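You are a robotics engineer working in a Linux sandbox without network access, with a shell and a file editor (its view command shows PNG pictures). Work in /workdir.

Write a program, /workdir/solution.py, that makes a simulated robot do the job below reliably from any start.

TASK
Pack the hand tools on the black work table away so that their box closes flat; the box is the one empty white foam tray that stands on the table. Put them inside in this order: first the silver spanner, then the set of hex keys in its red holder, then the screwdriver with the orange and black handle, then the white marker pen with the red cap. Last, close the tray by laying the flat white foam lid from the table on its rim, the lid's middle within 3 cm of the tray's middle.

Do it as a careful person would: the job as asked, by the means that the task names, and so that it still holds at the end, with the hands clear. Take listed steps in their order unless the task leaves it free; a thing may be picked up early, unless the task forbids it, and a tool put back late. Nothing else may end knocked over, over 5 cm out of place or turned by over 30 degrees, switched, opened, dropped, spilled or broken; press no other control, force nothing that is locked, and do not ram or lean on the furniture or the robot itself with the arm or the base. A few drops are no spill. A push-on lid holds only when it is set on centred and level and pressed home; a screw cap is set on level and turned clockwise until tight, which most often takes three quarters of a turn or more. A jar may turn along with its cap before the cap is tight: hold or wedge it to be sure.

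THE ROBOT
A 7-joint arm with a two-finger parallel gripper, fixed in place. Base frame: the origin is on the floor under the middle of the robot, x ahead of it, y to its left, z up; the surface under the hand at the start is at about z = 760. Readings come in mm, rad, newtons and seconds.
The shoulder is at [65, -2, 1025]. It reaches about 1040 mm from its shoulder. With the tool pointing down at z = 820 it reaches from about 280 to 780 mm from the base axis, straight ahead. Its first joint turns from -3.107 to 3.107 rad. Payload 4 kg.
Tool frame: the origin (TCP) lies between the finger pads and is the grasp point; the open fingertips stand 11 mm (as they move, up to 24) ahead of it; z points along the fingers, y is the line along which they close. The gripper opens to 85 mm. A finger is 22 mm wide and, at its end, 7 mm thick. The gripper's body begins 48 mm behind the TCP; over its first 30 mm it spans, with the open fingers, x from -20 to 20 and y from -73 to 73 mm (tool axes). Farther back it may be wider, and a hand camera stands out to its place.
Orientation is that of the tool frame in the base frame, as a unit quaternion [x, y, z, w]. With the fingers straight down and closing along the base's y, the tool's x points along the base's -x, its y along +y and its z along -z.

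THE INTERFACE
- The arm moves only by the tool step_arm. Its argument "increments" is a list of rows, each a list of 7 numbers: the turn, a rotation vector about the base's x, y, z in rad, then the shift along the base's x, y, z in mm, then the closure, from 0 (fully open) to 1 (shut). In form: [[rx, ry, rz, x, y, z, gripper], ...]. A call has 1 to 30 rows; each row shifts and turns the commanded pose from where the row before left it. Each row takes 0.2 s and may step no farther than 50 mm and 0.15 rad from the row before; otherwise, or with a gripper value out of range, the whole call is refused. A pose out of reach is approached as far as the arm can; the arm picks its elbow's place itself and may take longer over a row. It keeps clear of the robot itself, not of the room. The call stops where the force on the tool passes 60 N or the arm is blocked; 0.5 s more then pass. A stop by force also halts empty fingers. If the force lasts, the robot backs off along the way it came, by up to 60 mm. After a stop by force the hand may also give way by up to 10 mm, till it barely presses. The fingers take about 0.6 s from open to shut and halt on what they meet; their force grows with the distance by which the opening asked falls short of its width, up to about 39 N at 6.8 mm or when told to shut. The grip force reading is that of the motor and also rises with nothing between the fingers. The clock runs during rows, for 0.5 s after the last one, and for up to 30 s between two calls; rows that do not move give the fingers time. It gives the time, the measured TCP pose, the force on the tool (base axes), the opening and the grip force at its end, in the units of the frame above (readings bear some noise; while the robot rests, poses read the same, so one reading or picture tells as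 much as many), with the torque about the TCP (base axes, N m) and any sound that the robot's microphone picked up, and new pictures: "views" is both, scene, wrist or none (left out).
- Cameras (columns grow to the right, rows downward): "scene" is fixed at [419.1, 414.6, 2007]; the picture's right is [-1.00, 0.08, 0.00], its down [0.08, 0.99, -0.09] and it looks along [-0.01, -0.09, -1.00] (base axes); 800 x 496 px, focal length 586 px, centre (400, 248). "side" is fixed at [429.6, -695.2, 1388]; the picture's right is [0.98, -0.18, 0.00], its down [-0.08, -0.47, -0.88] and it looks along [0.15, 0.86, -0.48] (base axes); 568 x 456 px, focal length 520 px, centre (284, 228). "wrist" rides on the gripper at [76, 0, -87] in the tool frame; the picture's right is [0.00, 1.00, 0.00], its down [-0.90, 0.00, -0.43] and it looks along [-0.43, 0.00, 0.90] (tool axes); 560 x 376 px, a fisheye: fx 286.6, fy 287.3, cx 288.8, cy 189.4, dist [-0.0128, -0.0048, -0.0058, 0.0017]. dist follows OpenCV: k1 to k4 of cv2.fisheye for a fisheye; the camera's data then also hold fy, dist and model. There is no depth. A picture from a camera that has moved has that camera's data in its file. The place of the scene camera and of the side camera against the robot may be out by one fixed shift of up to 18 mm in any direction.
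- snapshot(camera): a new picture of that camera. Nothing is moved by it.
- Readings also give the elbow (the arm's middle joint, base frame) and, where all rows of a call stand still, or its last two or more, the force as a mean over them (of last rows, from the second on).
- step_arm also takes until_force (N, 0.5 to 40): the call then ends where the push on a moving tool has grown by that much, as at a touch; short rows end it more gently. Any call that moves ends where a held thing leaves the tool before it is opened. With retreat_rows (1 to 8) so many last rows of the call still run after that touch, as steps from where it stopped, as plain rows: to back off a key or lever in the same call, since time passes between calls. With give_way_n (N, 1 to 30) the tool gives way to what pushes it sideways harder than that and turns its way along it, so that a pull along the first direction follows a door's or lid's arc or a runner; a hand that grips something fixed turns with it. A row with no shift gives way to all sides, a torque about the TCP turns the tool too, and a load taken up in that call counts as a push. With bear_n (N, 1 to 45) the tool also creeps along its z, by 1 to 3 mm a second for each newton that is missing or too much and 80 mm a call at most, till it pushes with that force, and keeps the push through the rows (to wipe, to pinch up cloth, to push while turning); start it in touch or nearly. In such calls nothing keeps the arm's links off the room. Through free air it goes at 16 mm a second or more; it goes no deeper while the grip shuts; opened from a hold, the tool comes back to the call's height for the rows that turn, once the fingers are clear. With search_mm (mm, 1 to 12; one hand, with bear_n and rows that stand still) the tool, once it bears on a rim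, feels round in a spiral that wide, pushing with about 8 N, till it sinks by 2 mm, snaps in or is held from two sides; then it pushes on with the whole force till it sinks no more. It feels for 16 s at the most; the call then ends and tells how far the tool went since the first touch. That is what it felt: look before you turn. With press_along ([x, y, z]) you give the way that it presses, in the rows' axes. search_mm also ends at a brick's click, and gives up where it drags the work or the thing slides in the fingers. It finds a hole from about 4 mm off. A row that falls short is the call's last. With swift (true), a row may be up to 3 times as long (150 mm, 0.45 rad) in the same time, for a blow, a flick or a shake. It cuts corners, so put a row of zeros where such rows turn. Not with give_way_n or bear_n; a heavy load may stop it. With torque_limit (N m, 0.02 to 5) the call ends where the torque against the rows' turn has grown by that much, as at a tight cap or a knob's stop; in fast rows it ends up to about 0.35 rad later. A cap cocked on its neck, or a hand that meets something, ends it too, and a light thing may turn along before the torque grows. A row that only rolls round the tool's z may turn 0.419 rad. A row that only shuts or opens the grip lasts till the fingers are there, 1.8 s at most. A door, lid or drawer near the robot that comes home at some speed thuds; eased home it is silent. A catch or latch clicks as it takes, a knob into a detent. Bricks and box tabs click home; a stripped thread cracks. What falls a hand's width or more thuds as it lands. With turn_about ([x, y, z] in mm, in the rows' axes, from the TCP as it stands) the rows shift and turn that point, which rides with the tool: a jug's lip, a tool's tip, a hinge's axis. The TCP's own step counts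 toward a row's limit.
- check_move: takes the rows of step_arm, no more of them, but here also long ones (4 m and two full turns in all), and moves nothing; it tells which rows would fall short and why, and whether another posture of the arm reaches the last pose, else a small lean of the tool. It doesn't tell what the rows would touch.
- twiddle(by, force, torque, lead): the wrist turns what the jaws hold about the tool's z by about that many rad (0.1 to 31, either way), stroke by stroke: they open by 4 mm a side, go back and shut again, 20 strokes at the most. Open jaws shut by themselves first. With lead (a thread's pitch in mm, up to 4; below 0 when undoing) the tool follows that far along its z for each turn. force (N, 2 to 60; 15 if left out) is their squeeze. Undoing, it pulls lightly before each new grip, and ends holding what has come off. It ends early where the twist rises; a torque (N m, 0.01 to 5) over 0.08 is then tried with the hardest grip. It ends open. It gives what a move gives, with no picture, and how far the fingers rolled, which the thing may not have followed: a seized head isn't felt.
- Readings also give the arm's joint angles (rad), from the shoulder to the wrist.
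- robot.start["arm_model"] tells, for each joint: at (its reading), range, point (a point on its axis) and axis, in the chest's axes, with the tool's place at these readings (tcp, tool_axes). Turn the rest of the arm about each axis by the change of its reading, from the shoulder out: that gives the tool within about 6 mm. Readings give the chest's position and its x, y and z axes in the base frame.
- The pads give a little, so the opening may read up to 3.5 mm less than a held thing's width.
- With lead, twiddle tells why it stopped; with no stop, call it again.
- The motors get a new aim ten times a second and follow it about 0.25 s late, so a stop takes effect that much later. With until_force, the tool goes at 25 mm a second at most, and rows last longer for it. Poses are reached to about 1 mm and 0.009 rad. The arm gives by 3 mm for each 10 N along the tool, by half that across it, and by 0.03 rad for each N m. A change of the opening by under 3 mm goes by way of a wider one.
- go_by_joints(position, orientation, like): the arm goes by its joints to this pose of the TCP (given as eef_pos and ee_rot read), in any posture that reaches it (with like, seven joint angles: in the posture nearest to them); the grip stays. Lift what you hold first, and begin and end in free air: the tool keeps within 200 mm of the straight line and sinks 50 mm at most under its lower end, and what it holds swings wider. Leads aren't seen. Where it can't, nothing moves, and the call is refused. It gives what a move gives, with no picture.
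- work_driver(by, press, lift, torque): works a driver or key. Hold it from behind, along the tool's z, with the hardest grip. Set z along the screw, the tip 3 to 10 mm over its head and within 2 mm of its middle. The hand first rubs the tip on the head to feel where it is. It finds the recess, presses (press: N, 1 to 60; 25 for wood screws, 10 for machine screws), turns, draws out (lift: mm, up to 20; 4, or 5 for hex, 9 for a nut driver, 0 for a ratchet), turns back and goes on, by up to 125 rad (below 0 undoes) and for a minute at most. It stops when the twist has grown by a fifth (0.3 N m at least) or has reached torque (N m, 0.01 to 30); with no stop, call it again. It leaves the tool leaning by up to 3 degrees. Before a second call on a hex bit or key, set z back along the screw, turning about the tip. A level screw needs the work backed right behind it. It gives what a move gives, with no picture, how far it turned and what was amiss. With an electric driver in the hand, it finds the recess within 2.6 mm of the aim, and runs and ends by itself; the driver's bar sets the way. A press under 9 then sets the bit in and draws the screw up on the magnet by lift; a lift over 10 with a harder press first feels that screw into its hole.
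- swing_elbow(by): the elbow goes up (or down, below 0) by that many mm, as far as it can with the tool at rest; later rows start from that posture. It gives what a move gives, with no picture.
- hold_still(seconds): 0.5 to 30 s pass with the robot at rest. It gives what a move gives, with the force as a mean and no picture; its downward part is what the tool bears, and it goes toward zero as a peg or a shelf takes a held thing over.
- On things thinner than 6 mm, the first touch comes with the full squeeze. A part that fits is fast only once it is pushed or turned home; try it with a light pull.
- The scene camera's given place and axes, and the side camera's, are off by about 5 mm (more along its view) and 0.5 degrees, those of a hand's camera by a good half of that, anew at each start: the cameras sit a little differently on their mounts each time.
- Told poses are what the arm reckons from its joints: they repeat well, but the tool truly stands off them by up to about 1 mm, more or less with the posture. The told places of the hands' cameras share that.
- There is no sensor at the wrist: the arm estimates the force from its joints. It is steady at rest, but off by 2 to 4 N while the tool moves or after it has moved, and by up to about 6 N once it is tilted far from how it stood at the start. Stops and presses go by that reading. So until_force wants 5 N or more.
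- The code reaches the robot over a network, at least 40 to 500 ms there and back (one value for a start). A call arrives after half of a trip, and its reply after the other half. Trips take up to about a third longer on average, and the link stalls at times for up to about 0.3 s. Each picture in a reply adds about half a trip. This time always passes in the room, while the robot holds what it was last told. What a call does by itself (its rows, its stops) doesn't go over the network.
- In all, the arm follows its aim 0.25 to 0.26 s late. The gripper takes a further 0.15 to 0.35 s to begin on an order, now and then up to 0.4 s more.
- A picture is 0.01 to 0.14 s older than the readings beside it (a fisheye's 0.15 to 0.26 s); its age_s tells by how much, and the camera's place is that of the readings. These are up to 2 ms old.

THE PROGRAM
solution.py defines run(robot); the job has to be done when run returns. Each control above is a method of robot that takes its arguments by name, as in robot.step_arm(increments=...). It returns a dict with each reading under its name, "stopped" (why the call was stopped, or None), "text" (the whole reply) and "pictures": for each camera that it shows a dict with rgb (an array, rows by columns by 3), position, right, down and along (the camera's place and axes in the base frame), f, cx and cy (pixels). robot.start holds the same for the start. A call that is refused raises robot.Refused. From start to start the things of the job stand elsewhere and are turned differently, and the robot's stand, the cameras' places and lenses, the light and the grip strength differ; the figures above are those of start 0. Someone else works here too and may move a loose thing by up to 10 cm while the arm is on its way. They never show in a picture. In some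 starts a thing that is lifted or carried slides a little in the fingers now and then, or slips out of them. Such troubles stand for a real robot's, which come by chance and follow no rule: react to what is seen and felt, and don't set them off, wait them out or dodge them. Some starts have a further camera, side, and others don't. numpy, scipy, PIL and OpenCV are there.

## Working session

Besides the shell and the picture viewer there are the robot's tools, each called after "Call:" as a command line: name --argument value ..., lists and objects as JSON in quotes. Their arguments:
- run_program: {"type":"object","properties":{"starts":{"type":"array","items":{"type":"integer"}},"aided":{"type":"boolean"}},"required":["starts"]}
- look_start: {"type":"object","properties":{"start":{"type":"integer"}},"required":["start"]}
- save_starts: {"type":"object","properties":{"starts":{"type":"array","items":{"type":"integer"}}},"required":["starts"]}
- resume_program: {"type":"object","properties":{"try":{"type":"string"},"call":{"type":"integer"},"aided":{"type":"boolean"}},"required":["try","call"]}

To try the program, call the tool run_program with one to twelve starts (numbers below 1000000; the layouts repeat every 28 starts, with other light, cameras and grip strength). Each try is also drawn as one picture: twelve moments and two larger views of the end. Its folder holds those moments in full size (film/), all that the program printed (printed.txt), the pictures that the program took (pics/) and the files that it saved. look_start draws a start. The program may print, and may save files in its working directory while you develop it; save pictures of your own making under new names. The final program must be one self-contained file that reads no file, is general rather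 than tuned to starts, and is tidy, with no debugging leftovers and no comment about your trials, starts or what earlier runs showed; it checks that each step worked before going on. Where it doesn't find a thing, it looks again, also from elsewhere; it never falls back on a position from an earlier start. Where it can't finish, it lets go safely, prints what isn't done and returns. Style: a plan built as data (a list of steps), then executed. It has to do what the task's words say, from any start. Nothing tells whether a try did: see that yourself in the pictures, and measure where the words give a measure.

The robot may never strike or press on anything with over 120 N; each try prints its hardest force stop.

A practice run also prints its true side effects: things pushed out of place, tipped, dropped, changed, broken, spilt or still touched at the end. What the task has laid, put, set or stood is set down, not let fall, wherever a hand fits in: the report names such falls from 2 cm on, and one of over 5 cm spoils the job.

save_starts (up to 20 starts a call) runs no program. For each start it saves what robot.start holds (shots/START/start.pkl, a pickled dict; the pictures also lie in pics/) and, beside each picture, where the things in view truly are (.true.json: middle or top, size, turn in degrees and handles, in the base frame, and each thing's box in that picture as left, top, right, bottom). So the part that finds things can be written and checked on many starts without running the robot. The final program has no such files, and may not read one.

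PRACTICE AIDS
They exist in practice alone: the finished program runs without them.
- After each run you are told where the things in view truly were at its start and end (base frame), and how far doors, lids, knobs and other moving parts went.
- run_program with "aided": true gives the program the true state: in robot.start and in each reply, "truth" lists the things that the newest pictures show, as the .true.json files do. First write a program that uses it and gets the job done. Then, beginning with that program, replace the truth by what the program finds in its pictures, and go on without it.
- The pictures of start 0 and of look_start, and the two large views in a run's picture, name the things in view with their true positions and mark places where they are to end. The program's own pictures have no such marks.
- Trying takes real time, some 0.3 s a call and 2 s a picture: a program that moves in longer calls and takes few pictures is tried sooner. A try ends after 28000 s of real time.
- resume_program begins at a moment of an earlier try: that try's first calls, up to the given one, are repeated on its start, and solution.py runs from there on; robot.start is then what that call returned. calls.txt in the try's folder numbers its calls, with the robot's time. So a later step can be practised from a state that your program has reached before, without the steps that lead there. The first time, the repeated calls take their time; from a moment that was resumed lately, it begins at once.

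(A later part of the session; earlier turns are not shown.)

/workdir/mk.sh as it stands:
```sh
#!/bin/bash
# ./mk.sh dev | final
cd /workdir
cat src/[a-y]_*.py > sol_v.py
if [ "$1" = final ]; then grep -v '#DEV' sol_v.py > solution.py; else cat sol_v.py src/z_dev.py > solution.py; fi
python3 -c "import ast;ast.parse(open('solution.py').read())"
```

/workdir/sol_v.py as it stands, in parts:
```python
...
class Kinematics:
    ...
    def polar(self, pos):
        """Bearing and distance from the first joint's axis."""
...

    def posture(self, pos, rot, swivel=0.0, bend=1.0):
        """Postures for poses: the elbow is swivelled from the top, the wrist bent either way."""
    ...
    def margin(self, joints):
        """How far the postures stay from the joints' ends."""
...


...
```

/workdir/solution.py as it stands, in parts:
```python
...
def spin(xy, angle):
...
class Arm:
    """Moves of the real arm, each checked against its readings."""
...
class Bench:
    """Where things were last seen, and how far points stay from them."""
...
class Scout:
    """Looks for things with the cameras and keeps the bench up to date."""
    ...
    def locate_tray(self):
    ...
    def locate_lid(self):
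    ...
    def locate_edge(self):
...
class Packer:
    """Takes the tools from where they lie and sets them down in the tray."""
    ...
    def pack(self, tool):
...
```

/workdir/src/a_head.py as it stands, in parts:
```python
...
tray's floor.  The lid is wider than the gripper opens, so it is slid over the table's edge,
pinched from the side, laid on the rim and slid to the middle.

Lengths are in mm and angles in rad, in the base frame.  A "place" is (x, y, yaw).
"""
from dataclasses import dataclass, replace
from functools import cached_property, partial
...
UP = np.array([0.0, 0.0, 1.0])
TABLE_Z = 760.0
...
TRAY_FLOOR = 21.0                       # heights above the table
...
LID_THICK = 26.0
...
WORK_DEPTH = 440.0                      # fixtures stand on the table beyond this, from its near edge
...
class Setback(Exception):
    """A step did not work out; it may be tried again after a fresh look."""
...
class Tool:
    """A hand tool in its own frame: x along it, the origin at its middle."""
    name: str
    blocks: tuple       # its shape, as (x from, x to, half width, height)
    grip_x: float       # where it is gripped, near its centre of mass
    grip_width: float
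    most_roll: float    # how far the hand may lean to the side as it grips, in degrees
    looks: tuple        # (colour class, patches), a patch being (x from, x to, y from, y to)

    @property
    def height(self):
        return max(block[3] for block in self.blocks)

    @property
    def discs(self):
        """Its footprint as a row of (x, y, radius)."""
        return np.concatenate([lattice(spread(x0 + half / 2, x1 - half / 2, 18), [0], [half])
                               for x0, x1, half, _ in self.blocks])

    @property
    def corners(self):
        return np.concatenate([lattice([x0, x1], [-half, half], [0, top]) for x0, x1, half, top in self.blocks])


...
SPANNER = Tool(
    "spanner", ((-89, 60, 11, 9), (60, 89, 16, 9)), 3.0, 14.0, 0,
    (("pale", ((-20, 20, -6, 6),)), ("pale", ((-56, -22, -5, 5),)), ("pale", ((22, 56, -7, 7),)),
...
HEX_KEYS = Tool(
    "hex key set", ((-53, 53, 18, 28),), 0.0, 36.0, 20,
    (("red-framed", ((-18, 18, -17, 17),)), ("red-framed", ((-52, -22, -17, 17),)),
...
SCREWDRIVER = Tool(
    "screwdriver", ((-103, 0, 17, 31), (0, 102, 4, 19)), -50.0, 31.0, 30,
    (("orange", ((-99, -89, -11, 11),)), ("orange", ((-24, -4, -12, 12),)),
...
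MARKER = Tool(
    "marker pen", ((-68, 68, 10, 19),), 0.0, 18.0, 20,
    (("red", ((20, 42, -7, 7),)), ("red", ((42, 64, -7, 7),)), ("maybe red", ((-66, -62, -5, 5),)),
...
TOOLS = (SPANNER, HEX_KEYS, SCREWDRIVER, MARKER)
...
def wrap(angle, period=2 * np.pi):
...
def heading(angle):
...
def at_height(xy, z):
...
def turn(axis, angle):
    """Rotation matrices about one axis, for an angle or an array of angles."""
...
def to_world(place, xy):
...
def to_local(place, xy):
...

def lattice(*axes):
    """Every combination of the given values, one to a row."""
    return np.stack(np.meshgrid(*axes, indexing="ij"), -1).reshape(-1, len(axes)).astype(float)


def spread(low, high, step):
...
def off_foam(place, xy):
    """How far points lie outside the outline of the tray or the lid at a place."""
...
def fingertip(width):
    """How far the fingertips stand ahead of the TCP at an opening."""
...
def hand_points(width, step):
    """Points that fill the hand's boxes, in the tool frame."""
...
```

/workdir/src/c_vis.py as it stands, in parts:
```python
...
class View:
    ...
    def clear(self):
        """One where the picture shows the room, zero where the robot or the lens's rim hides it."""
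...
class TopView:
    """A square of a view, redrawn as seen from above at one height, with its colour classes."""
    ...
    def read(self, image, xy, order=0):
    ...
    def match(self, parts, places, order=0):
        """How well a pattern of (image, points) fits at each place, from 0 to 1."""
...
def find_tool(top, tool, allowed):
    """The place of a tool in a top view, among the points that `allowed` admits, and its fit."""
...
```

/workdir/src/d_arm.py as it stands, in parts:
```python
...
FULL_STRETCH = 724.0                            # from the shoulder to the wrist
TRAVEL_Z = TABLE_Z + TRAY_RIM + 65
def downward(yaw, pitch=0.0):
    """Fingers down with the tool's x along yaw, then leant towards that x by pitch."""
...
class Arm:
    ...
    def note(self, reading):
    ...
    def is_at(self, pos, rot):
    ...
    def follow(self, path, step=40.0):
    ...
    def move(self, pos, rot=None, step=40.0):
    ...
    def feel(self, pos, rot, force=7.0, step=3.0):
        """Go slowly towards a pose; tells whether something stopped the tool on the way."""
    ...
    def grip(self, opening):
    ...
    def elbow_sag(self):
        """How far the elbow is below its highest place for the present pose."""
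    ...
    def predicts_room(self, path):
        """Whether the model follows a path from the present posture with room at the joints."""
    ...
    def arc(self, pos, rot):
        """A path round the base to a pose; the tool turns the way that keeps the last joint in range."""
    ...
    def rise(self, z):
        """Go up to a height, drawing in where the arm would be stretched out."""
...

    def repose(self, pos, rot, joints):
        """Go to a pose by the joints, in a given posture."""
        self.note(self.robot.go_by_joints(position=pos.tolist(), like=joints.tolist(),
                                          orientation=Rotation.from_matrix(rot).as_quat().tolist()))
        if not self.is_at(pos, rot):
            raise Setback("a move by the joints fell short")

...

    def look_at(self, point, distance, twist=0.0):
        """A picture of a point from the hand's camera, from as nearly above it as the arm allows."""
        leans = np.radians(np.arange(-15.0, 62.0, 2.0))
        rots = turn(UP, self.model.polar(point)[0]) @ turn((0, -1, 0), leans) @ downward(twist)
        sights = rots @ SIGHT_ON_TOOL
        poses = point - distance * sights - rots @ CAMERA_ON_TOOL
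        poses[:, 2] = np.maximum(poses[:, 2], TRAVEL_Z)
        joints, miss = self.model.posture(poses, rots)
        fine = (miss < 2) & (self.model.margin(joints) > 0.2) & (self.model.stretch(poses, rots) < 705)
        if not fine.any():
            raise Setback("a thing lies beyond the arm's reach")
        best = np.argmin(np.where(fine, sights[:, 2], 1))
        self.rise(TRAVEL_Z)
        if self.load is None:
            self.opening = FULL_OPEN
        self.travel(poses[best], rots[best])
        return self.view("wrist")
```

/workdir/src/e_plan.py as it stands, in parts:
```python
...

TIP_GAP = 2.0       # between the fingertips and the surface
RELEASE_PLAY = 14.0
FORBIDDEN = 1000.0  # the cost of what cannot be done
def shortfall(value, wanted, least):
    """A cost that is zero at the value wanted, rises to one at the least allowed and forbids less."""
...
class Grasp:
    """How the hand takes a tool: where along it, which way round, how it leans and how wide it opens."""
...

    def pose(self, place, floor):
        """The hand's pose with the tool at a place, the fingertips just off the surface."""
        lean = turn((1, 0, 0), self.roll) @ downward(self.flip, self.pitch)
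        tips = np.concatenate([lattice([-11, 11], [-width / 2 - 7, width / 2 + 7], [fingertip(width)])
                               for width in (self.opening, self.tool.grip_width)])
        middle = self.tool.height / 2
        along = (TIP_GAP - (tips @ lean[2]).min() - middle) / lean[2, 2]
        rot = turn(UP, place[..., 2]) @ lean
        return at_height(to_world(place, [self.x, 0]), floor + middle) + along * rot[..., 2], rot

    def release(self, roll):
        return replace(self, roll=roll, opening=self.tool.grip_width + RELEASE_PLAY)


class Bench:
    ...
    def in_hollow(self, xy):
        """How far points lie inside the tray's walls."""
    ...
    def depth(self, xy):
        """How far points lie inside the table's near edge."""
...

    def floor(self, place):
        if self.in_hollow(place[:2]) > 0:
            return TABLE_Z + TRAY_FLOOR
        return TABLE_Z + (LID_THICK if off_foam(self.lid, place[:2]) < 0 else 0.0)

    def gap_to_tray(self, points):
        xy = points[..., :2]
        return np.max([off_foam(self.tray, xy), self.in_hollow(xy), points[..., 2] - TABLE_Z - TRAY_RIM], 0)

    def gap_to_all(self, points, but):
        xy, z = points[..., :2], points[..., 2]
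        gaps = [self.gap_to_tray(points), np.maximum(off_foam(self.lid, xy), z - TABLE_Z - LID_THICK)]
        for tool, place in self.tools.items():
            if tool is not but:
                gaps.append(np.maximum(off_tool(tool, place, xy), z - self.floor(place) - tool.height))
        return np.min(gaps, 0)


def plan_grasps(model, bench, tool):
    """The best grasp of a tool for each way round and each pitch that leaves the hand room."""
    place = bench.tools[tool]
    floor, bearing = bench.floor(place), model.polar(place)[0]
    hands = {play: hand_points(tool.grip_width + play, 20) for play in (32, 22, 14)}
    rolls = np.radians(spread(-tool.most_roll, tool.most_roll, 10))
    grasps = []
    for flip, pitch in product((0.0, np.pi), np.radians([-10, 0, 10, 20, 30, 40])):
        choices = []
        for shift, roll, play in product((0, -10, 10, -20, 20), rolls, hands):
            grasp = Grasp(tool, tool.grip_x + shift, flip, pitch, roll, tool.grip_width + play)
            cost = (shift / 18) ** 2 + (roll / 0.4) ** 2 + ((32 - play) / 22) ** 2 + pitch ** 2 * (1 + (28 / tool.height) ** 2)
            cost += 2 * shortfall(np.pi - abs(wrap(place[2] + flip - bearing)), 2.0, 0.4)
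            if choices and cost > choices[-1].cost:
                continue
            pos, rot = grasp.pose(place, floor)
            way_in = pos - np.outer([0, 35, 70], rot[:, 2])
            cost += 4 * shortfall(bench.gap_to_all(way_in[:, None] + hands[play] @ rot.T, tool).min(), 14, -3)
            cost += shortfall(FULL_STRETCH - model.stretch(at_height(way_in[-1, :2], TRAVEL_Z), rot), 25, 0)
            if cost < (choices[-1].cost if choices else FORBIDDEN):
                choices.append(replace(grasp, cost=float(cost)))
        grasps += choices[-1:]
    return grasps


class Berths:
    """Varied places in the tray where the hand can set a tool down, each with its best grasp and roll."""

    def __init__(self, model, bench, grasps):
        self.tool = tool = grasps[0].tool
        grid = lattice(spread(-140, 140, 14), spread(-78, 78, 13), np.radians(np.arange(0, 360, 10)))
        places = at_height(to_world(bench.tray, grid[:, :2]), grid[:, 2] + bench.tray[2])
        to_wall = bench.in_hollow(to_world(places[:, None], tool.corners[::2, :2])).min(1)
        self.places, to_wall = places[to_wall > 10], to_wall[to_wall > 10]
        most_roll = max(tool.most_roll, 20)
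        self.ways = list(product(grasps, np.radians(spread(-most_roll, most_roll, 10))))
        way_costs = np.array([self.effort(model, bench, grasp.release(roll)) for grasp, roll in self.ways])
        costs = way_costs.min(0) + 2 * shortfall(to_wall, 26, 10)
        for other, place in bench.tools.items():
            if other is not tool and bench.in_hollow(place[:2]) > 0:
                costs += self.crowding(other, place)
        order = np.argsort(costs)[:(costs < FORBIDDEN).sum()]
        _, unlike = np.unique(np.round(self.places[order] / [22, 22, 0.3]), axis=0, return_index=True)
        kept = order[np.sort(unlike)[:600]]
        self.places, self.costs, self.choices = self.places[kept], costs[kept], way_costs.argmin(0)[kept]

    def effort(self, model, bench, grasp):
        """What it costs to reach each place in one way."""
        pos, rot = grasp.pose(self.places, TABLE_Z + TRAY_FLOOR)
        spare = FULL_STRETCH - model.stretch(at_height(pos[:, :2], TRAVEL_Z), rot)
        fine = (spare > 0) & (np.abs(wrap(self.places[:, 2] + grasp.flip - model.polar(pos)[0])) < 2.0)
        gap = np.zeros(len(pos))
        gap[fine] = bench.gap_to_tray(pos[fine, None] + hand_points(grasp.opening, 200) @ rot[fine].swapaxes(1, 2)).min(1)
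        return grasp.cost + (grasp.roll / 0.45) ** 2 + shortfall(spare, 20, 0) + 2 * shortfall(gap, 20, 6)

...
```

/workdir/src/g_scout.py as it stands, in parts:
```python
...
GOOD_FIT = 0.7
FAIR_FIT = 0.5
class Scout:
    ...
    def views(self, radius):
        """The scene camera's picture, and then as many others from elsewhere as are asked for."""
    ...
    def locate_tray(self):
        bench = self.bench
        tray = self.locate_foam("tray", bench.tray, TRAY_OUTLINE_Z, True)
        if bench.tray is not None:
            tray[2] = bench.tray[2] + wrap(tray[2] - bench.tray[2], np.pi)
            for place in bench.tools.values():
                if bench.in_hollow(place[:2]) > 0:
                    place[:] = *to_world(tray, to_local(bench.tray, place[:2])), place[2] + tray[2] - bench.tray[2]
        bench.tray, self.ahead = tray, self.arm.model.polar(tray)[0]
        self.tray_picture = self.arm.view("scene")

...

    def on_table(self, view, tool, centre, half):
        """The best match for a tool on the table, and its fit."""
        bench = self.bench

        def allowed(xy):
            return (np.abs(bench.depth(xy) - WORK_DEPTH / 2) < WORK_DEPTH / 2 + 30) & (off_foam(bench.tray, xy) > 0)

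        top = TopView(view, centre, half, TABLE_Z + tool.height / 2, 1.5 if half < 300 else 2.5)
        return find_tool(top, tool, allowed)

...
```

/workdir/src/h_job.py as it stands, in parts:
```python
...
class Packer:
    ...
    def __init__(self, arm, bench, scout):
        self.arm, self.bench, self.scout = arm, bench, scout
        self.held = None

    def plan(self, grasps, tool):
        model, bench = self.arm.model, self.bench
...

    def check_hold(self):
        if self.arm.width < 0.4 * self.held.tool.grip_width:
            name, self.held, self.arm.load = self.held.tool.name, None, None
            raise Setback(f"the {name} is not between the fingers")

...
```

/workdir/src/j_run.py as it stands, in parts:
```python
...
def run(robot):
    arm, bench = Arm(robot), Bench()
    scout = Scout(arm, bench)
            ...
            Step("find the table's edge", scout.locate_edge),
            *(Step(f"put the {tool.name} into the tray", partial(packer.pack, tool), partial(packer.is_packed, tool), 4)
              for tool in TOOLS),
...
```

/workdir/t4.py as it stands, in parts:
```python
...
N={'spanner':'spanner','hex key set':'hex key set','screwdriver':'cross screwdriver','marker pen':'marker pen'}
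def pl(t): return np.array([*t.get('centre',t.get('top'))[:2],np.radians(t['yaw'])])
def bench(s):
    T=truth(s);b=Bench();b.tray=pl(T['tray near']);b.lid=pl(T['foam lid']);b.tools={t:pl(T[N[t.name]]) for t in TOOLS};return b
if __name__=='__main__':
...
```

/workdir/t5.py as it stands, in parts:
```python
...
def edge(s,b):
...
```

View /workdir/v/a.png

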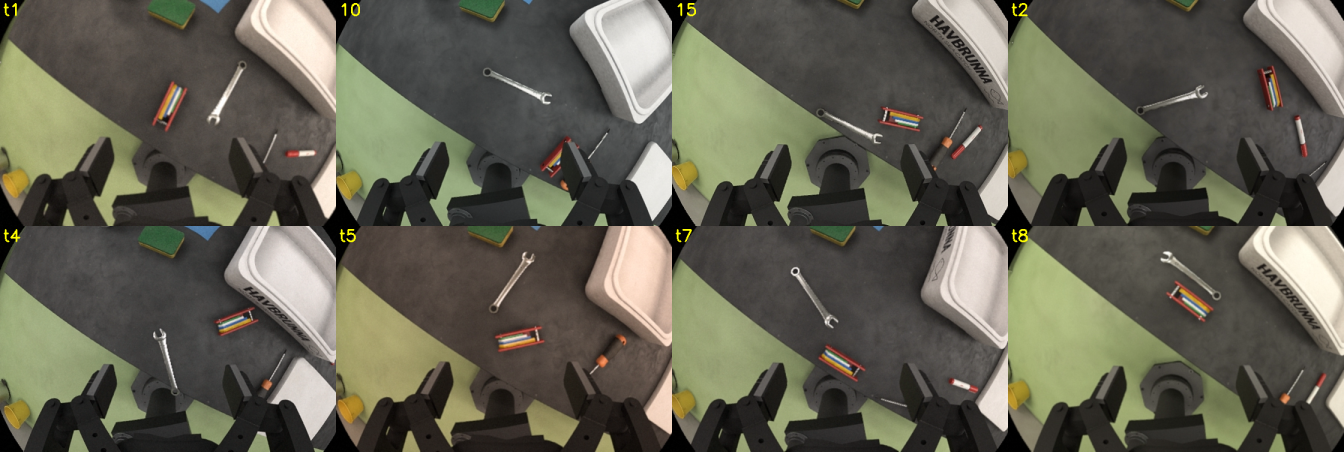

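```bash
cd /workdir && cp -r src src_bak1 && python3 - <<'E'
def sub(f,*pairs):
    s=open(f).read()
    for a,b in zip(pairs[::2],pairs[1::2]):
        assert s.count(a)==1,(f,a,s.count(a));s=s.replace(a,b)
    open(f,'w').write(s)
def between(f,a,b,new):
    s=open(f).read();i=s.index(a);j=s.index(b,i) if b else len(s);open(f,'w').write(s[:i]+new+s[j:])
import inspect
open('ed.py','w').write('''def sub(f,*pairs):
    s=open(f).read()
    for a,b in zip(pairs[::2],pairs[1::2]):
        assert s.count(a)==1,(f,a,s.count(a));s=s.replace(a,b)
    open(f,'w').write(s)
def between(f,a,b,new):
    s=open(f).read();i=s.index(a);j=s.index(b,i) if b else len(s);open(f,'w').write(s[:i]+new+s[j:])
''')
sub('src/a_head.py',
'''    grip_width: float
''','''    grip_leeway: float  # and how far from there it may be gripped at need
    grip_width: float
''',
'3.0, 14.0, 0,','3.0, 50.0, 14.0, 0,','0.0, 36.0, 20,','0.0, 35.0, 36.0, 20,','-50.0, 31.0, 30,','-50.0, 35.0, 31.0, 30,','0.0, 18.0, 20,','0.0, 50.0, 18.0, 20,',
'laid on the rim and slid to the middle.','laid on the rim and pushed to the middle.',
'A "place" is (x, y, yaw).','''A "place" is (x, y, yaw); that of a
tool goes on with the height of its underside at the middle, and its slope.''')
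between('src/d_arm.py','    def repose(','    def look_at','''    def repose(self, pos, rot, joints=None):
        """Go to a pose by the joints, in a given posture or else with the elbow up."""
        if joints is None:
            joints = self.model.posture(pos[None], rot[None])[0][0]
        self.note(self.robot.go_by_joints(position=pos.tolist(), like=joints.tolist(),
                                          orientation=Rotation.from_matrix(rot).as_quat().tolist()))
        if not self.is_at(pos, rot):
            raise Setback("a move by the joints fell short")

    def get_ready(self, bearing):
        """Take up an easy posture high over the table, with the fingers down."""
        self.rise(TRAVEL_Z + 90)
        for bearing, radius in product((bearing, self.model.polar(self.pos)[0]), (500, 600)):
            pos = at_height(self.model.shoulder[:2] + radius * heading(bearing), TRAVEL_Z + 110)
            with suppress(self.robot.Refused):
                return self.repose(pos, downward(bearing, 0.2))
        raise Setback("the arm finds no way to an easy posture")

    def travel(self, pos, rot, then=()):
        """Go above the tray's height to a pose with the fingers down, from which the path `then` can follow."""
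        self.rise(TRAVEL_Z)
        for remedy in (self.raise_elbow, partial(self.get_ready, self.model.polar(pos)[0]),
                       partial(self.repose, pos, rot)):
            path = self.arc(pos, rot)
            if self.rot[2, 2] < -0.4 and self.elbow_sag() < 80 and self.predicts_room([*path, *then]):
                return self.follow(path)
            remedy()
        if not self.predicts_room(then):
            raise Setback("the arm's joints have no room for a move")

''')
sub('src/a_head.py','from dataclasses import','from contextlib import suppress\nfrom dataclasses import')
sub('src/e_plan.py','TIP_GAP = 2.0 ','TIP_GAP = 0.7 ')
between('src/e_plan.py','    def pose(self, place, floor)','    def release','''    def pose(self, place):
        """The hand's pose with the tool at a place, the fingertips just off the surface."""
        lean = turn((1, 0, 0), self.roll) @ downward(self.flip, self.pitch)
        lowest = min(fingertip(width) * lean[2, 2] - np.abs(lean[2, :2]) @ [11, width / 2 + 7]
                     for width in (self.opening, self.tool.grip_width))
        middle = self.tool.height / 2
        pos = [self.x, 0, middle] + (TIP_GAP - lowest - middle) / lean[2, 2] * lean[:, 2]
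        origin, axes = tool_frame(place)
        return origin + axes @ pos, axes @ lean

''')
sub('src/a_head.py','''def lattice(''','''def tool_frame(place):
    return place[..., [0, 1, 3]], turn(UP, place[..., 2]) @ turn((0, -1, 0), place[..., 4])


def lattice(''')
between('src/e_plan.py','    def floor(','    def gap_to_tray','''    def lying(self, place):
        """The full place of a tool that lies flat in the tray, on the lid or on the table."""
        xy = place[..., :2]
        z = TABLE_Z + np.select([self.in_hollow(xy) > 0, off_foam(self.lid, xy) < 0], [TRAY_FLOOR, LID_THICK])
        return at_height(at_height(place[..., :3], z), 0.0)

    def is_lying(self, place):
        return np.array_equal(place, self.lying(place))

''')
sub('src/e_plan.py','z - self.floor(place) - tool.height','z - place[3] - tool.height')
between('src/e_plan.py','def plan_grasps','class Berths','''def grasp_cost(model, bench, grasp, hand):
    """What it costs to bring the hand, given as points, to a grasp: in room for it and for the arm's joints."""
    pos, rot = grasp.pose(bench.tools[grasp.tool])
    way_in = pos - np.outer([0, HOVER / 2, HOVER], rot[:, 2])
    stops = np.vstack([way_in, at_height(way_in[-1, :2], max(TRAVEL_Z, way_in[-1, 2]))])
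    stretch = model.stretch(stops, rot)
    cost = shortfall(FULL_STRETCH - stretch.max(), 25, 0) + shortfall(stretch.min(), 340, 285) + shortfall(-rot[2, 2], 0.7, 0.6)
    if cost < FORBIDDEN:
        cost += 4 * shortfall(bench.gap_to_all(way_in[:, None] + hand @ rot.T, grasp.tool).min(), 14, -3)
    if cost < FORBIDDEN:
        cost += shortfall(model.margin(model.posture(stops, np.tile(rot, (len(stops), 1, 1)))[0]).min(), 0.3, 0.12)
    return float(cost)


def plan_grasps(model, bench, tool):
    """The best grasp of a tool for each way round and each pitch that leaves the hand room."""
    place = bench.tools[tool]
    hands = {tool.grip_width + play: hand_points(tool.grip_width + play, 20) for play in (32, 22, 14)}
    shifts = [shift for shift in (0, -10, 10, -20, 20, -35, 35, -50, 50) if abs(shift) <= tool.grip_leeway]
    most_roll = tool.most_roll + 10
    options = lattice(shifts, [0, np.pi], np.radians(spread(-30, 40, 10)),
                      np.radians(spread(-most_roll, most_roll, 10)), list(hands))
    shift, flip, pitch, roll, opening = options.T
    costs = ((shift / 18) ** 2 + pitch ** 2 * (1 + (28 / tool.height) ** 2) + ((max(hands) - opening) / 22) ** 2
             + (roll / 0.4) ** 2 + 4 * (np.degrees(np.abs(roll)) > tool.most_roll + 1)
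             + 2 * shortfall(np.pi - np.abs(wrap(place[2] + flip - model.polar(place)[0])), 2.0, 0.4))
    best, limit = {}, FORBIDDEN
    for index in np.argsort(costs):
        grasp = Grasp(tool, tool.grip_x + shift[index], *options[index, 1:])
        kind = grasp.flip, grasp.pitch
        to_beat = best[kind].cost if kind in best else limit
        if costs[index] < to_beat:
            cost = costs[index] + grasp_cost(model, bench, grasp, hands[grasp.opening])
            if cost < to_beat:
                best[kind], limit = replace(grasp, cost=cost), min(limit, cost + 8)
    return list(best.values())


''')
sub('src/e_plan.py','RELEASE_PLAY = 14.0','HOVER = 70.0        # where the hand stops for a last look\nRELEASE_PLAY = 14.0',
'places = at_height(to_world(bench.tray, grid[:, :2]), grid[:, 2] + bench.tray[2])','places = bench.lying(at_height(to_world(bench.tray, grid[:, :2]), grid[:, 2] + bench.tray[2]))',
'self.places[order] / [22','self.places[order, :3] / [22','grasp.pose(self.places, TABLE_Z + TRAY_FLOOR)','grasp.pose(self.places)')
sub('src/g_scout.py','place[:] = *to_world','place[:3] = *to_world')
between('src/g_scout.py','    def on_table(',None,'''    def seek(self, view, tools, centre, half):
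        """The best match and its fit for each tool, if it lies flat on the table, on the lid or in the tray."""
        bench = self.bench

        def on_table(xy):
            return ((np.abs(bench.depth(xy) - WORK_DEPTH / 2) < WORK_DEPTH / 2 + 30)
                    & (np.minimum(off_foam(bench.tray, xy), off_foam(bench.lid, xy)) > 0))

        def on_foam(xy):
            return (bench.in_hollow(xy) > 0) | (off_foam(bench.lid, xy) < 0)

        step = 1.5 if half < 300 else 2.5
        for tool in tools:
            matches = [find_tool(TopView(view, centre, half, z + tool.height / 2, step, z > TABLE_Z), tool, allowed)
                       for z, allowed in ((TABLE_Z, on_table), (TABLE_Z + TRAY_FLOOR, on_foam))]
            place, fit = max(matches, key=lambda match: match[1])
            print("  see", tool.name, place, round(fit, 2)) if fit > .45 else 0  #DEV
            yield (bench.lying(place) if fit else None), fit

    def note_tools(self, view, centre, half):
        """Note the tools that show clearly; tells which they are."""
        seen = {tool: place for tool, (place, fit) in zip(TOOLS, self.seek(view, TOOLS, centre, half)) if fit > GOOD_FIT}
        self.bench.tools.update(seen)
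        return seen

    def is_near(self, tool, guess):
        """Take a close look at a spot, but stay high over far ones, where tall things may stand."""
        if self.bench.in_hollow(guess[:2]) > 0:
            return self.is_in_tray(tool)
        point = at_height(guess[:2], TABLE_Z)
        view = self.arm.look_at(point, 290 if self.arm.model.polar(point)[1] < 660 else 430)
        return tool in self.note_tools(view, point, 260)

    def is_in_tray(self, tool):
        bench = self.bench
        for twist in (0.0, 0.7):
            view = self.arm.look_at(at_height(bench.tray[:2], TABLE_Z + TRAY_FLOOR), 340, twist)
            if tool in self.note_tools(view, bench.tray, 250):
                return bench.in_hollow(bench.tools[tool][:2]) > 0
        return False

    def locate_tool(self, tool):
        bench = self.bench
        last_seen = bench.tools.pop(tool, None)
        if last_seen is not None and self.is_near(tool, last_seen):
            return
        for view, centre in self.views(520):
            (guess, fit), = self.seek(view, [tool], centre, 400 if view.on_hand else 750)
            if fit > FAIR_FIT and self.is_near(tool, guess):
                return
        if not (self.is_in_tray(tool) or self.is_near(tool, bench.lid)):
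            raise Setback(f"the {tool.name} is not to be seen")

    def confirm(self, tool):
        """The place of a tool as the hand sees it from close by, if it shows; it has to be where it was."""
        expected = self.bench.tools[tool]
        (place, fit), = self.seek(self.arm.view("wrist"), [tool], expected, 190)
        if fit < FAIR_FIT:
            return None
        along, aside = to_local(expected, place[:2])
        askew = wrap(place[2] - expected[2], np.pi)
        if abs(along) > 20 or abs(aside) > 12 or abs(askew) > 0.15:
            self.bench.tools[tool] = place
            raise Setback(f"the {tool.name} is no longer where it was")
        return np.array([*place[:2], expected[2] + askew, *expected[3:]])


''')
between('src/h_job.py','    def check_hold',None,'''    def holds_tool(self):
        """Whether a tool is between the fingers; one that has gone is taken to lie beneath the hand."""
        arm = self.arm
        if self.held is not None and arm.width < 3:
            self.bench.tools[self.held.tool] = self.bench.lying(at_height((arm.pos + arm.rot @ arm.load.mean(0))[:2], 0.0))
            self.held = arm.load = None
        return self.held is not None

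    def check_hold(self):
        if not self.holds_tool():
            raise Setback("it has slipped out of the fingers")

    def pick(self, grasp):
        arm, bench, tool = self.arm, self.bench, grasp.tool
        place = bench.tools[tool]
        lying = bench.is_lying(place)
        pos, rot = grasp.pose(place)
        hover = pos - HOVER * rot[:, 2]
        arm.opening = grasp.opening
        arm.travel(at_height(hover[:2], max(TRAVEL_Z, hover[2])), rot, [(hover, rot), (pos, rot)])
        arm.move(hover, rot, 25)
        if lying and (place := self.scout.confirm(tool)) is None:
            raise Setback(f"the {tool.name} is no longer where it was")

        pos, rot = grasp.pose(place)
        arm.move(pos - (tool.height + 15) * rot[:, 2], rot)
        self.way_clear = pos - HOVER / 2 * rot[:, 2]
        if arm.feel(pos if lying else pos + 8 * rot[:, 2], rot):
            if arm.pos[2] > pos[2] + 5:
                raise Setback("the fingers met something on the way down")
            arm.move(arm.pos + 2 * UP)
        if lying:
            self.scout.confirm(tool)
        arm.grip(0.0)
        if not 0.6 < arm.width / tool.grip_width < 1.7:
            arm.grip(grasp.opening)
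            raise Setback(f"the {tool.name} is not between the fingers")

        origin, axes = tool_frame(place)
        self.held, arm.load = grasp, (origin + tool.corners @ axes.T - pos) @ rot
        self.draw_back()
        self.check_hold()

    def draw_back(self):
        if self.way_clear is not None:
            pos, self.way_clear = self.way_clear, None
            self.arm.move(pos, step=12)
            self.arm.rise(TRAVEL_Z)

    def carry(self, grasp, place):
        pos, rot = grasp.pose(place)
        self.arm.travel(at_height(pos[:2], TRAVEL_Z), rot, [(pos, rot)])
        self.check_hold()

    def set_down(self, grasp, place, leeway=14.0):
        """Lower the held tool till it is borne and let it go; tells whether it got far enough down."""
        arm = self.arm
        pos, rot = grasp.pose(place)
        touched = arm.feel(pos + UP, rot, step=5.0)
        self.check_hold()
        if arm.pos[2] > pos[2] + leeway:
            return False
        if touched:
            arm.move(arm.pos + UP)
        arm.grip(max(grasp.opening, arm.width + 10))
        self.held = arm.load = None
        self.bench.tools[grasp.tool], self.way_clear = place.copy(), arm.pos - HOVER / 2 * rot[:, 2]
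        self.draw_back()
        return True

    def is_packed(self, tool):
        return self.scout.is_in_tray(tool)

    def let_go(self):
        """Put a held tool back where it was taken from, and draw the hand clear."""
        if self.holds_tool():
            place = self.bench.tools[self.held.tool]
            self.carry(self.held, place)
            self.set_down(self.held, place, np.inf)
        self.draw_back()


''')
sub('src/h_job.py','''        self.held = None

''','''        self.held = None        # the grasp of the tool in the hand
        self.way_clear = None   # where the lowered hand draws back to

''')
sub('src/j_run.py','tool), 4)','tool), 10)')
sub('t4.py','b.tools={t:pl(T[N[t.name]]) for','b.tools={t:b.lying(pl(T[N[t.name]])) for')
E
./mk.sh; time python3 t4.py
```

```text
0 | x0 p0 r0 o32 c0.0 R20 | x0 p0 r0 o32 c0.0 R10 | x0 p20 r0 o32 c0.2 R0 | x0 p10 r0 o32 c0.1 R20 8.0
1 | x0 p20 r0 o32 c1.3 R-20 | x0 p20 r0 o32 c0.2 R10 | x0 p0 r0 o32 c0.0 R-30 | x0 p20 r0 o32 c0.4 R10 4.8
2 | x0 p20 r0 o32 c1.3 R-20 | x0 p20 r0 o32 c0.2 R20 | x0 p10 r0 o32 c0.1 R-30 | x0 p30 r0 o32 c0.9 R0 4.2
3 | x0 p10 r0 o32 c0.3 R-20 | x0 p10 r0 o32 c0.1 R0 | x0 p30 r0 o32 c0.5 R-30 | x0 p40 r0 o32 c1.5 R0 4.8
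4 | x0 p10 r0 o32 c0.3 R20 | x0 p10 r10 o32 c0.3 R-10 | x0 p10 r-10 o32 c1.0 R-30 | x0 p20 r-10 o32 c0.6 R0 9.2
5 | x0 p10 r0 o32 c0.3 R-20 | x0 p40 r0 o32 c1.0 R0 | x0 p20 r0 o32 c0.2 R-20 | x0 p10 r0 o32 c0.1 R0 6.1
6 | x0 p10 r0 o32 c0.3 R20 | x0 p20 r0 o32 c0.4 R0 | x0 p0 r10 o22 c0.4 R30 | x0 p10 r0 o32 c0.1 R-10 6.3
7 | x0 p10 r0 o32 c0.3 R20 | x0 p10 r0 o32 c0.1 R-10 | x0 p30 r0 o32 c0.5 R-30 | x0 p40 r0 o32 c1.5 R0 7.7
8 | x0 p20 r0 o14 c2.8 R20 | x0 p20 r0 o32 c0.2 R10 | x0 p10 r0 o32 c0.1 R-30 | x0 p10 r0 o32 c0.1 R-10 6.8
9 | x0 p0 r0 o32 c0.0 R-20 | x0 p10 r0 o32 c0.1 R20 | x0 p-10 r0 o32 c0.1 R-10 | x0 p10 r10 o22 c0.6 R-20 6.5
10 | x0 p20 r0 o32 c1.3 R20 | x0 p20 r10 o32 c0.6 R0 | x0 p10 r-10 o22 c0.5 R30 | x0 p30 r0 o32 c0.9 R-20 5.2
11 | x0 p0 r0 o32 c0.3 R20 | x0 p-10 r0 o32 c0.1 R10 | x0 p10 r0 o32 c0.1 R0 | x0 p10 r0 o32 c0.1 R20 5.7
12 | x0 p10 r0 o32 c0.5 R10 | x0 p10 r0 o32 c0.2 R-20 | x0 p0 r0 o32 c0.0 R-30 | x0 p0 r0 o32 c0.0 R10 7.2
13 | x0 p0 r0 o32 c0.0 R-20 | x0 p10 r0 o32 c0.1 R-10 | x0 p20 r0 o32 c0.2 R0 | x0 p10 r0 o32 c0.1 R-20 5.9
14 | x0 p10 r0 o32 c0.3 R-20 | x0 p0 r0 o32 c0.0 R-10 | x0 p20 r-10 o32 c0.6 R-30 | x0 p30 r10 o32 c1.1 R0 6.1
15 | x-10 p30 r0 o32 c3.2 R10 | x0 p40 r0 o32 c1.1 R-10 | x-10 p20 r-10 o32 c0.7 R-30 | x0 p30 r0 o32 c0.9 R20 3.3
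16 | x0 p10 r0 o32 c0.3 R20 | x0 p10 r0 o32 c0.1 R-20 | x0 p0 r0 o32 c0.0 R20 | x0 p0 r0 o32 c0.0 R0 8.0
17 | x0 p0 r0 o32 c0.0 R-10 | x0 p10 r0 o32 c0.1 R0 | x0 p0 r-10 o32 c0.2 R-20 | x0 p10 r0 o32 c0.1 R20 8.3
18 | x0 p0 r0 o32 c0.0 R20 | x0 p10 r0 o32 c0.1 R20 | x0 p0 r0 o32 c0.0 R-10 | x0 p10 r0 o32 c0.1 R20 8.3
19 | x0 p10 r0 o32 c0.4 R-10 | x0 p20 r0 o32 c0.2 R-10 | x0 p40 r-10 o32 c1.2 R-10 | x0 p20 r0 o32 c0.4 R20 5.9
20 | x0 p20 r0 o32 c1.3 R20 | x0 p30 r0 o32 c0.5 R-10 | x0 p10 r0 o32 c0.1 R30 | x0 p20 r0 o32 c0.4 R-10 3.6
21 | x0 p10 r0 o32 c0.3 R-20 | x0 p20 r0 o32 c0.2 R0 | x0 p0 r0 o32 c0.0 R-30 | x0 p10 r0 o32 c0.1 R10 6.7
22 | x0 p0 r0 o32 c0.2 R-10 | x0 p30 r-10 o32 c0.7 R20 | x0 p10 r0 o32 c0.1 R-20 | x0 p10 r0 o32 c0.1 R-20 6.6
23 | x0 p0 r0 o32 c0.0 R-20 | x0 p10 r0 o32 c0.1 R20 | x0 p-10 r0 o32 c0.1 R-10 | x0 p10 r-10 o32 c0.3 R-20 7.2
24 | x0 p10 r0 o32 c1.0 R20 | x0 p40 r0 o32 c1.0 R-10 | x10 p40 r10 o22 c2.1 R-30 | x0 p20 r0 o32 c0.4 R0 8.6
25 | x0 p10 r0 o32 c0.3 R20 | x0 p30 r0 o32 c0.6 R-10 | x0 p10 r0 o32 c0.1 R-20 | x0 p10 r0 o32 c0.1 R0 5.5
26 | x0 p10 r0 o32 c0.3 R-20 | x0 p20 r0 o32 c0.2 R0 | x0 p0 r0 o32 c0.0 R-30 | x0 p10 r-10 o32 c0.3 R-10 5.9
27 | x0 p0 r0 o32 c0.0 R10 | x0 p10 r0 o32 c0.2 R-20 | x0 p-10 r0 o32 c0.1 R-20 | x0 p0 r0 o32 c0.0 R0 7.2
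real	3m0.089s
user	2m48.473s
sys	0m1.969s
```

```bash
cd /workdir && cat > z_drop.py <<'E'

# ---- fault injection: let the tool go near the wall
_carry=Packer.carry;CNT={}
def carry(self,grasp,place):
    arm,b=self.arm,self.bench;t=grasp.tool;CNT[t]=CNT.get(t,0)+1
    if CNT[t]>NDROP or b.in_hollow(place[:2])<0: return _carry(self,grasp,place)
    rng=np.random.default_rng(int(b.tray[0]//20)*100+TOOLS.index(t)*10+CNT[t]+SEED)
    pos,rot=grasp.pose(place)
    if b.in_hollow(arm.pos[:2])>-90:
        arm.travel(at_height(arm.model.shoulder[:2]+480*heading(arm.model.polar(pos)[0]+rng.uniform(-.4,.4)),TRAVEL_Z),turn(UP,rng.uniform(-.8,.8))@rot)
    path=arm.arc(at_height(pos[:2],TRAVEL_Z),rot);want=rng.uniform(*ZONE)
    k=int(np.argmin([abs(b.in_hollow((p+r@arm.load.mean(0))[:2])-want) for p,r in path]))
    arm.follow(path[:k+1]);arm.grip(t.grip_width+12);arm.grip(0.);self.holds_tool()
    print('DROP',t.name,round(want));c=at_height(b.tools[t][:2],TABLE_Z+50)
    if VIEWS:
        be=arm.model.polar(c)[0]
        for off in ([0,0],[0,110],[-110,-60]): arm.look_at(c+at_height(spin(off,be),0.),330);print('DVIEW',t.name,b.tray.tolist(),b.lid.tolist(),b.edge.tolist(),c.tolist())
    else: arm.view('scene')
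    T=[v for n,v in arm.robot.T.items() if t.name[:6] in n][0]
    print('REST',t.name,'wall',round(b.in_hollow(np.array(T[:2]))),'z',T[2],'tilt',T[4])
    raise Setback('dropped')
Packer.carry=carry
def _run(robot):
    arm, bench = Arm(robot), Bench();scout = Scout(arm, bench);packer=Packer(arm,bench,scout)
    scout.locate_tray();scout.locate_lid();scout.locate_edge()
    for t in TOOLS:
        for i in range(8):
            try:
                packer.let_go();packer.pack(t)
                if packer.is_packed(t): print('DONE',t.name);break
            except (Setback,robot.Refused) as e:
                print('SETBACK',e)
                if 'to be seen' in str(e) or 'no room' in str(e): break
E
./mk.sh; (echo "NDROP=2;ZONE=(-70,60);VIEWS=1;SEED=0"; cat z_drop.py) >> solution.py
```

```text
(no output)
```

Call:
run_program --starts '[6,9,12,14,18,19]' --aided true

```text
start 6: the program ran to its end; ended at 277 s after 178 calls; force stops 0; side effects: hex key set tipped; spanner was dropped, not set down; hex key set was dropped, not set down; spanner was let fall 13 cm into its place; hex key set was let fall 11 cm into its place; picture: runs/015_start6/film.png
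truly, at the start (base frame, mm): spanner middle [89.0, 638.0, 764.0], turned -103.0 degrees; tray near top [548.0, 576.0, 781.0], turned -47.0 degrees; hex key set middle [223.0, 553.0, 774.0], turned 167.0 degrees; cross screwdriver middle [417.0, 300.0, 775.0], turned 47.0 degrees; marker pen middle [286.0, 303.0, 769.0], turned -170.0 degrees; foam lid middle [682.0, 60.0, 773.0], turned -45.0 degrees; rim of the white tray top [548.0, 576.0, 870.0], turned -46.0 degrees; white tray middle [548.0, 576.0, 815.0], turned -47.0 degrees
truly, at the end (base frame, mm): spanner middle [446.0, 614.0, 785.0], turned -71.0 degrees; tray near top [546.0, 577.0, 781.0], turned -47.0 degrees; hex key set middle [430.0, 562.0, 803.0], turned 130.0 degrees; cross screwdriver middle [544.0, 632.0, 796.0], turned 112.0 degrees; marker pen middle [286.0, 303.0, 769.0], turned -170.0 degrees; foam lid middle [682.0, 60.0, 773.0], turned -45.0 degrees; rim of the white tray top [546.0, 577.0, 870.0], turned -46.0 degrees; white tray middle [546.0, 577.0, 815.0], turned -47.0 degrees; memory stick middle [461.0, 872.0, 764.0], turned -25.0 degrees
truly, parts that move: spray bottle trigger turns from 0 (shut) to 20 (open) degrees: -0 at the start, -0 to -0 on the way, -0 at the end

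start 9: the program ran to its end; ended at 636 s after 426 calls; force stops 0; side effects: hex key set tipped; picture: runs/015_start9/film.png
truly, at the start (base frame, mm): spanner middle [28.0, 614.0, 764.0], turned 149.0 degrees; tray near top [495.0, 608.0, 781.0], turned -45.0 degrees; hex key set middle [257.0, 503.0, 774.0], turned -140.0 degrees; cross screwdriver middle [383.0, 337.0, 775.0], turned 50.0 degrees; marker pen middle [436.0, 238.0, 769.0], turned -140.0 degrees; foam lid middle [628.0, 86.0, 773.0], turned -45.0 degrees; rim of the white tray top [495.0, 608.0, 870.0], turned -44.0 degrees; white tray middle [495.0, 608.0, 815.0], turned -45.0 degrees
truly, at the end (base frame, mm): spanner middle [81.0, 627.0, 764.0], turned 126.0 degrees; tray near top [497.0, 610.0, 781.0], turned -45.0 degrees; hex key set middle [467.0, 669.0, 799.0], turned -176.0 degrees; cross screwdriver middle [496.0, 590.0, 796.0], turned 153.0 degrees; marker pen middle [436.0, 238.0, 769.0], turned -140.0 degrees; foam lid middle [628.0, 86.0, 773.0], turned -45.0 degrees; rim of the white tray top [497.0, 610.0, 870.0], turned -44.0 degrees; white tray middle [497.0, 610.0, 815.0], turned -45.0 degrees; memory stick middle [426.0, 907.0, 764.0], turned -25.0 degrees; wiping cloth middle [265.0, 884.0, 761.0], its own corners [[136.0, 888.0, 761.0], [258.0, 759.0, 761.0], [388.0, 879.0, 761.0], [267.0, 1008.0, 761.0]], 100% lying open; sponge middle [145.0, 781.0, 776.0]; emergency stop middle [538.0, 996.0, 868.0], slid to 0.0 (shut 0.0, open 8.0); right feed button middle [486.0, 1030.0, 839.0], slid to -0.0 (shut 0.0, open 4.0); nozzle sponge middle [330.0, 1023.0, 776.0]; left feed button middle [450.0, 1066.0, 839.0], slid to -0.0 (shut 0.0, open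 4.0); load button middle [415.0, 1101.0, 839.0], slid to -0.0 (shut 0.0, open 4.0)
truly, parts that move: spray bottle trigger turns from 0 (shut) to 20 (open) degrees: -0 at the start, -0 to -0 on the way, -0 at the end; emergency stop slides from 0 (shut) to 8 (open) mm: 0 at the start, 0 to 0 on the way, 0 at the end; right feed button slides from 0 (shut) to 4 (open) mm: -0 at the start, -0 to -0 on the way, -0 at the end; left feed button slides from 0 (shut) to 4 (open) mm: -0 at the start, -0 to -0 on the way, -0 at the end; feed direction switch turns from 0 (shut) to 60 (open) degrees: 0 at the start, 0 to 0 on the way, 0 at the end; load button slides from 0 (shut) to 4 (open) mm: -0 at the start, -0 to -0 on the way, -0 at the end

start 12: the program ran to its end; ended at 261 s after 183 calls; force stops 0; side effects: hex key set was dropped, not set down; spanner was dropped, not set down; screwdriver was dropped, not set down; spanner was let fall 11 cm into its place; hex key set was let fall 12 cm into its place; cross screwdriver was let fall 13 cm into its place; picture: runs/015_start12/film.png
truly, at the start (base frame, mm): spanner middle [185.0, 437.0, 764.0], turned -11.0 degrees; tray near top [530.0, 573.0, 781.0], turned -45.0 degrees; hex key set middle [272.0, 306.0, 774.0], turned -116.0 degrees; cross screwdriver middle [452.0, 287.0, 775.0], turned 76.0 degrees; marker pen middle [512.0, 36.0, 769.0], turned 123.0 degrees; foam lid middle [694.0, 127.0, 773.0], turned -45.0 degrees; rim of the white tray top [530.0, 573.0, 870.0], turned -44.0 degrees
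truly, at the end (base frame, mm): spanner middle [338.0, 528.0, 764.0], turned -49.0 degrees; tray near top [528.0, 569.0, 781.0], turned -45.0 degrees; hex key set middle [456.0, 521.0, 795.0], turned -57.0 degrees; cross screwdriver middle [525.0, 483.0, 789.0], turned 131.0 degrees; marker pen middle [512.0, 36.0, 769.0], turned 123.0 degrees; foam lid middle [694.0, 127.0, 773.0], turned -45.0 degrees; rim of the white tray top [528.0, 569.0, 870.0], turned -44.0 degrees; white tray middle [528.0, 569.0, 815.0], turned -45.0 degrees; wiping cloth middle [300.0, 849.0, 761.0], its own corners [[171.0, 853.0, 761.0], [293.0, 723.0, 761.0], [423.0, 844.0, 761.0], [302.0, 973.0, 761.0]], 100% lying open; sponge middle [180.0, 746.0, 776.0]; nozzle sponge middle [365.0, 988.0, 776.0]
truly, parts that move: spray bottle trigger turns from 0 (shut) to 20 (open) degrees: -0 at the start, -0 to -0 on the way, -0 at the end; emergency stop slides from 0 (shut) to 8 (open) mm: 0 at the start, 0 to 0 on the way, 0 at the end; right feed button slides from 0 (shut) to 4 (open) mm: -0 at the start, -0 to -0 on the way, -0 at the end

start 14: the program ran to its end; ended at 618 s after 402 calls; force stops 0; side effects: spanner tipped; screwdriver is still touched; screwdriver was dropped, not set down; spanner was dropped, not set down; marker was dropped, not set down; spanner was let fall 12 cm into its place; picture: runs/015_start14/film.png
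truly, at the start (base frame, mm): spanner middle [-9.0, 671.0, 764.0], turned 106.0 degrees; tray near top [518.0, 608.0, 781.0], turned 44.0 degrees; hex key set middle [108.0, 513.0, 774.0], turned -127.0 degrees; cross screwdriver middle [271.0, 260.0, 775.0], turned -99.0 degrees; marker pen middle [508.0, 276.0, 769.0], turned -143.0 degrees; foam lid middle [578.0, -8.0, 773.0], turned -45.0 degrees; rim of the white tray top [518.0, 608.0, 870.0], turned 45.0 degrees; white tray middle [518.0, 608.0, 815.0], turned 44.0 degrees
truly, at the end (base frame, mm): spanner middle [420.0, 622.0, 785.0], turned 46.0 degrees; tray near top [517.0, 608.0, 781.0], turned 44.0 degrees; hex key set middle [414.0, 690.0, 884.0], turned -151.0 degrees; cross screwdriver middle [455.0, 502.0, 839.0], turned -90.0 degrees; marker pen middle [518.0, 516.0, 790.0], turned -107.0 degrees; foam lid middle [578.0, -8.0, 773.0], turned -45.0 degrees; rim of the white tray top [517.0, 608.0, 870.0], turned 45.0 degrees; white tray middle [517.0, 608.0, 815.0], turned 44.0 degrees; memory stick middle [391.0, 872.0, 764.0], turned -25.0 degrees; wiping cloth middle [230.0, 849.0, 761.0], its own corners [[101.0, 852.0, 761.0], [222.0, 723.0, 761.0], [353.0, 844.0, 761.0], [232.0, 973.0, 761.0]], 100% lying open; emergency stop middle [503.0, 961.0, 868.0], slid to 0.0 (shut 0.0, open 8.0)
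truly, parts that move: emergency stop slides from 0 (shut) to 8 (open) mm: 0 at the start, 0 to 0 on the way, 0 at the end; spray bottle trigger turns from 0 (shut) to 20 (open) degrees: -0 at the start, -0 to -0 on the way, -0 at the end; right feed button slides from 0 (shut) to 4 (open) mm: -0 at the start, -0 to -0 on the way, -0 at the end; left feed button slides from 0 (shut) to 4 (open) mm: -0 at the start, -0 to -0 on the way, -0 at the end; feed direction switch turns from 0 (shut) to 60 (open) degrees: 0 at the start, 0 to 0 on the way, 0 at the end

start 18: the program ran to its end; ended at 319 s after 227 calls; force stops 0; side effects: hex key set tipped; screwdriver tipped; screwdriver was dropped, not set down; spanner was dropped, not set down; spanner was let fall 13 cm into its place; hex key set was let fall 4 cm into its place; picture: runs/015_start18/film.png
truly, at the start (base frame, mm): spanner middle [73.0, 506.0, 764.0], turned -70.0 degrees; tray near top [520.0, 571.0, 781.0], turned -47.0 degrees; hex key set middle [188.0, 578.0, 774.0], turned -127.0 degrees; cross screwdriver middle [313.0, 393.0, 775.0], turned 81.0 degrees; marker pen middle [396.0, 187.0, 769.0], turned 1.0 degrees; foam lid middle [723.0, 134.0, 773.0], turned -45.0 degrees; rim of the white tray top [520.0, 571.0, 870.0], turned -46.0 degrees
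truly, at the end (base frame, mm): spanner middle [450.0, 535.0, 785.0], turned -64.0 degrees; tray near top [520.0, 571.0, 781.0], turned -47.0 degrees; hex key set middle [392.0, 527.0, 884.0], turned 11.0 degrees; cross screwdriver middle [401.0, 476.0, 851.0], turned 59.0 degrees; marker pen middle [396.0, 187.0, 769.0], turned 1.0 degrees; foam lid middle [723.0, 134.0, 773.0], turned -45.0 degrees; rim of the white tray top [520.0, 571.0, 870.0], turned -46.0 degrees; white tray middle [520.0, 571.0, 815.0], turned -47.0 degrees; sponge middle [180.0, 746.0, 776.0]; wiping cloth middle [301.0, 849.0, 761.0], its own corners [[172.0, 852.0, 761.0], [293.0, 723.0, 761.0], [423.0, 844.0, 761.0], [302.0, 973.0, 761.0]], 100% lying open
truly, parts that move: spray bottle trigger turns from 0 (shut) to 20 (open) degrees: -0 at the start, -0 to -0 on the way, -0 at the end; emergency stop slides from 0 (shut) to 8 (open) mm: 0 at the start, 0 to 0 on the way, 0 at the end

start 19: the program ran to its end; ended at 519 s after 311 calls; force stops 0; side effects: hex key set tipped; screwdriver tipped; screwdriver was dropped, not set down; spanner was dropped, not set down; spanner was let fall 5 cm into its place; cross screwdriver was let fall 7 cm into its place; picture: runs/015_start19/film.png
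truly, at the start (base frame, mm): spanner middle [40.0, 542.0, 764.0], turned -11.0 degrees; tray near top [622.0, 573.0, 781.0], turned 95.0 degrees; hex key set middle [201.0, 519.0, 774.0], turned -144.0 degrees; cross screwdriver middle [372.0, 263.0, 775.0], turned -103.0 degrees; marker pen middle [463.0, 94.0, 769.0], turned 138.0 degrees; foam lid middle [752.0, -31.0, 773.0], turned -45.0 degrees; rim of the white tray top [622.0, 573.0, 870.0], turned 96.0 degrees
truly, at the end (base frame, mm): spanner middle [548.0, 581.0, 785.0], turned -103.0 degrees; tray near top [626.0, 566.0, 781.0], turned 93.0 degrees; hex key set middle [627.0, 678.0, 795.0], turned -165.0 degrees; cross screwdriver middle [550.0, 431.0, 852.0], turned -118.0 degrees; marker pen middle [463.0, 94.0, 769.0], turned 138.0 degrees; foam lid middle [752.0, -31.0, 773.0], turned -45.0 degrees; rim of the white tray top [626.0, 566.0, 870.0], turned 95.0 degrees; white tray middle [626.0, 566.0, 815.0], turned 93.0 degrees; memory stick middle [497.0, 836.0, 764.0], turned -25.0 degrees; emergency stop middle [609.0, 926.0, 868.0], slid to 0.0 (shut 0.0, open 8.0)
truly, parts that move: spray bottle trigger turns from 0 (shut) to 20 (open) degrees: -0 at the start, -0 to -0 on the way, -0 at the end; emergency stop slides from 0 (shut) to 8 (open) mm: 0 at the start, 0 to 0 on the way, 0 at the end; right feed button slides from 0 (shut) to 4 (open) mm: -0 at the start, -0 to -0 on the way, -0 at the end; feed direction switch turns from 0 (shut) to 60 (open) degrees: 0 at the start, 0 to 0 on the way, 0 at the end; left feed button slides from 0 (shut) to 4 (open) mm: -0 at the start, -0 to -0 on the way, -0 at the end; load button slides from 0 (shut) to 4 (open) mm: -0 at the start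, -0 to -0 on the way, -0 at the end
```

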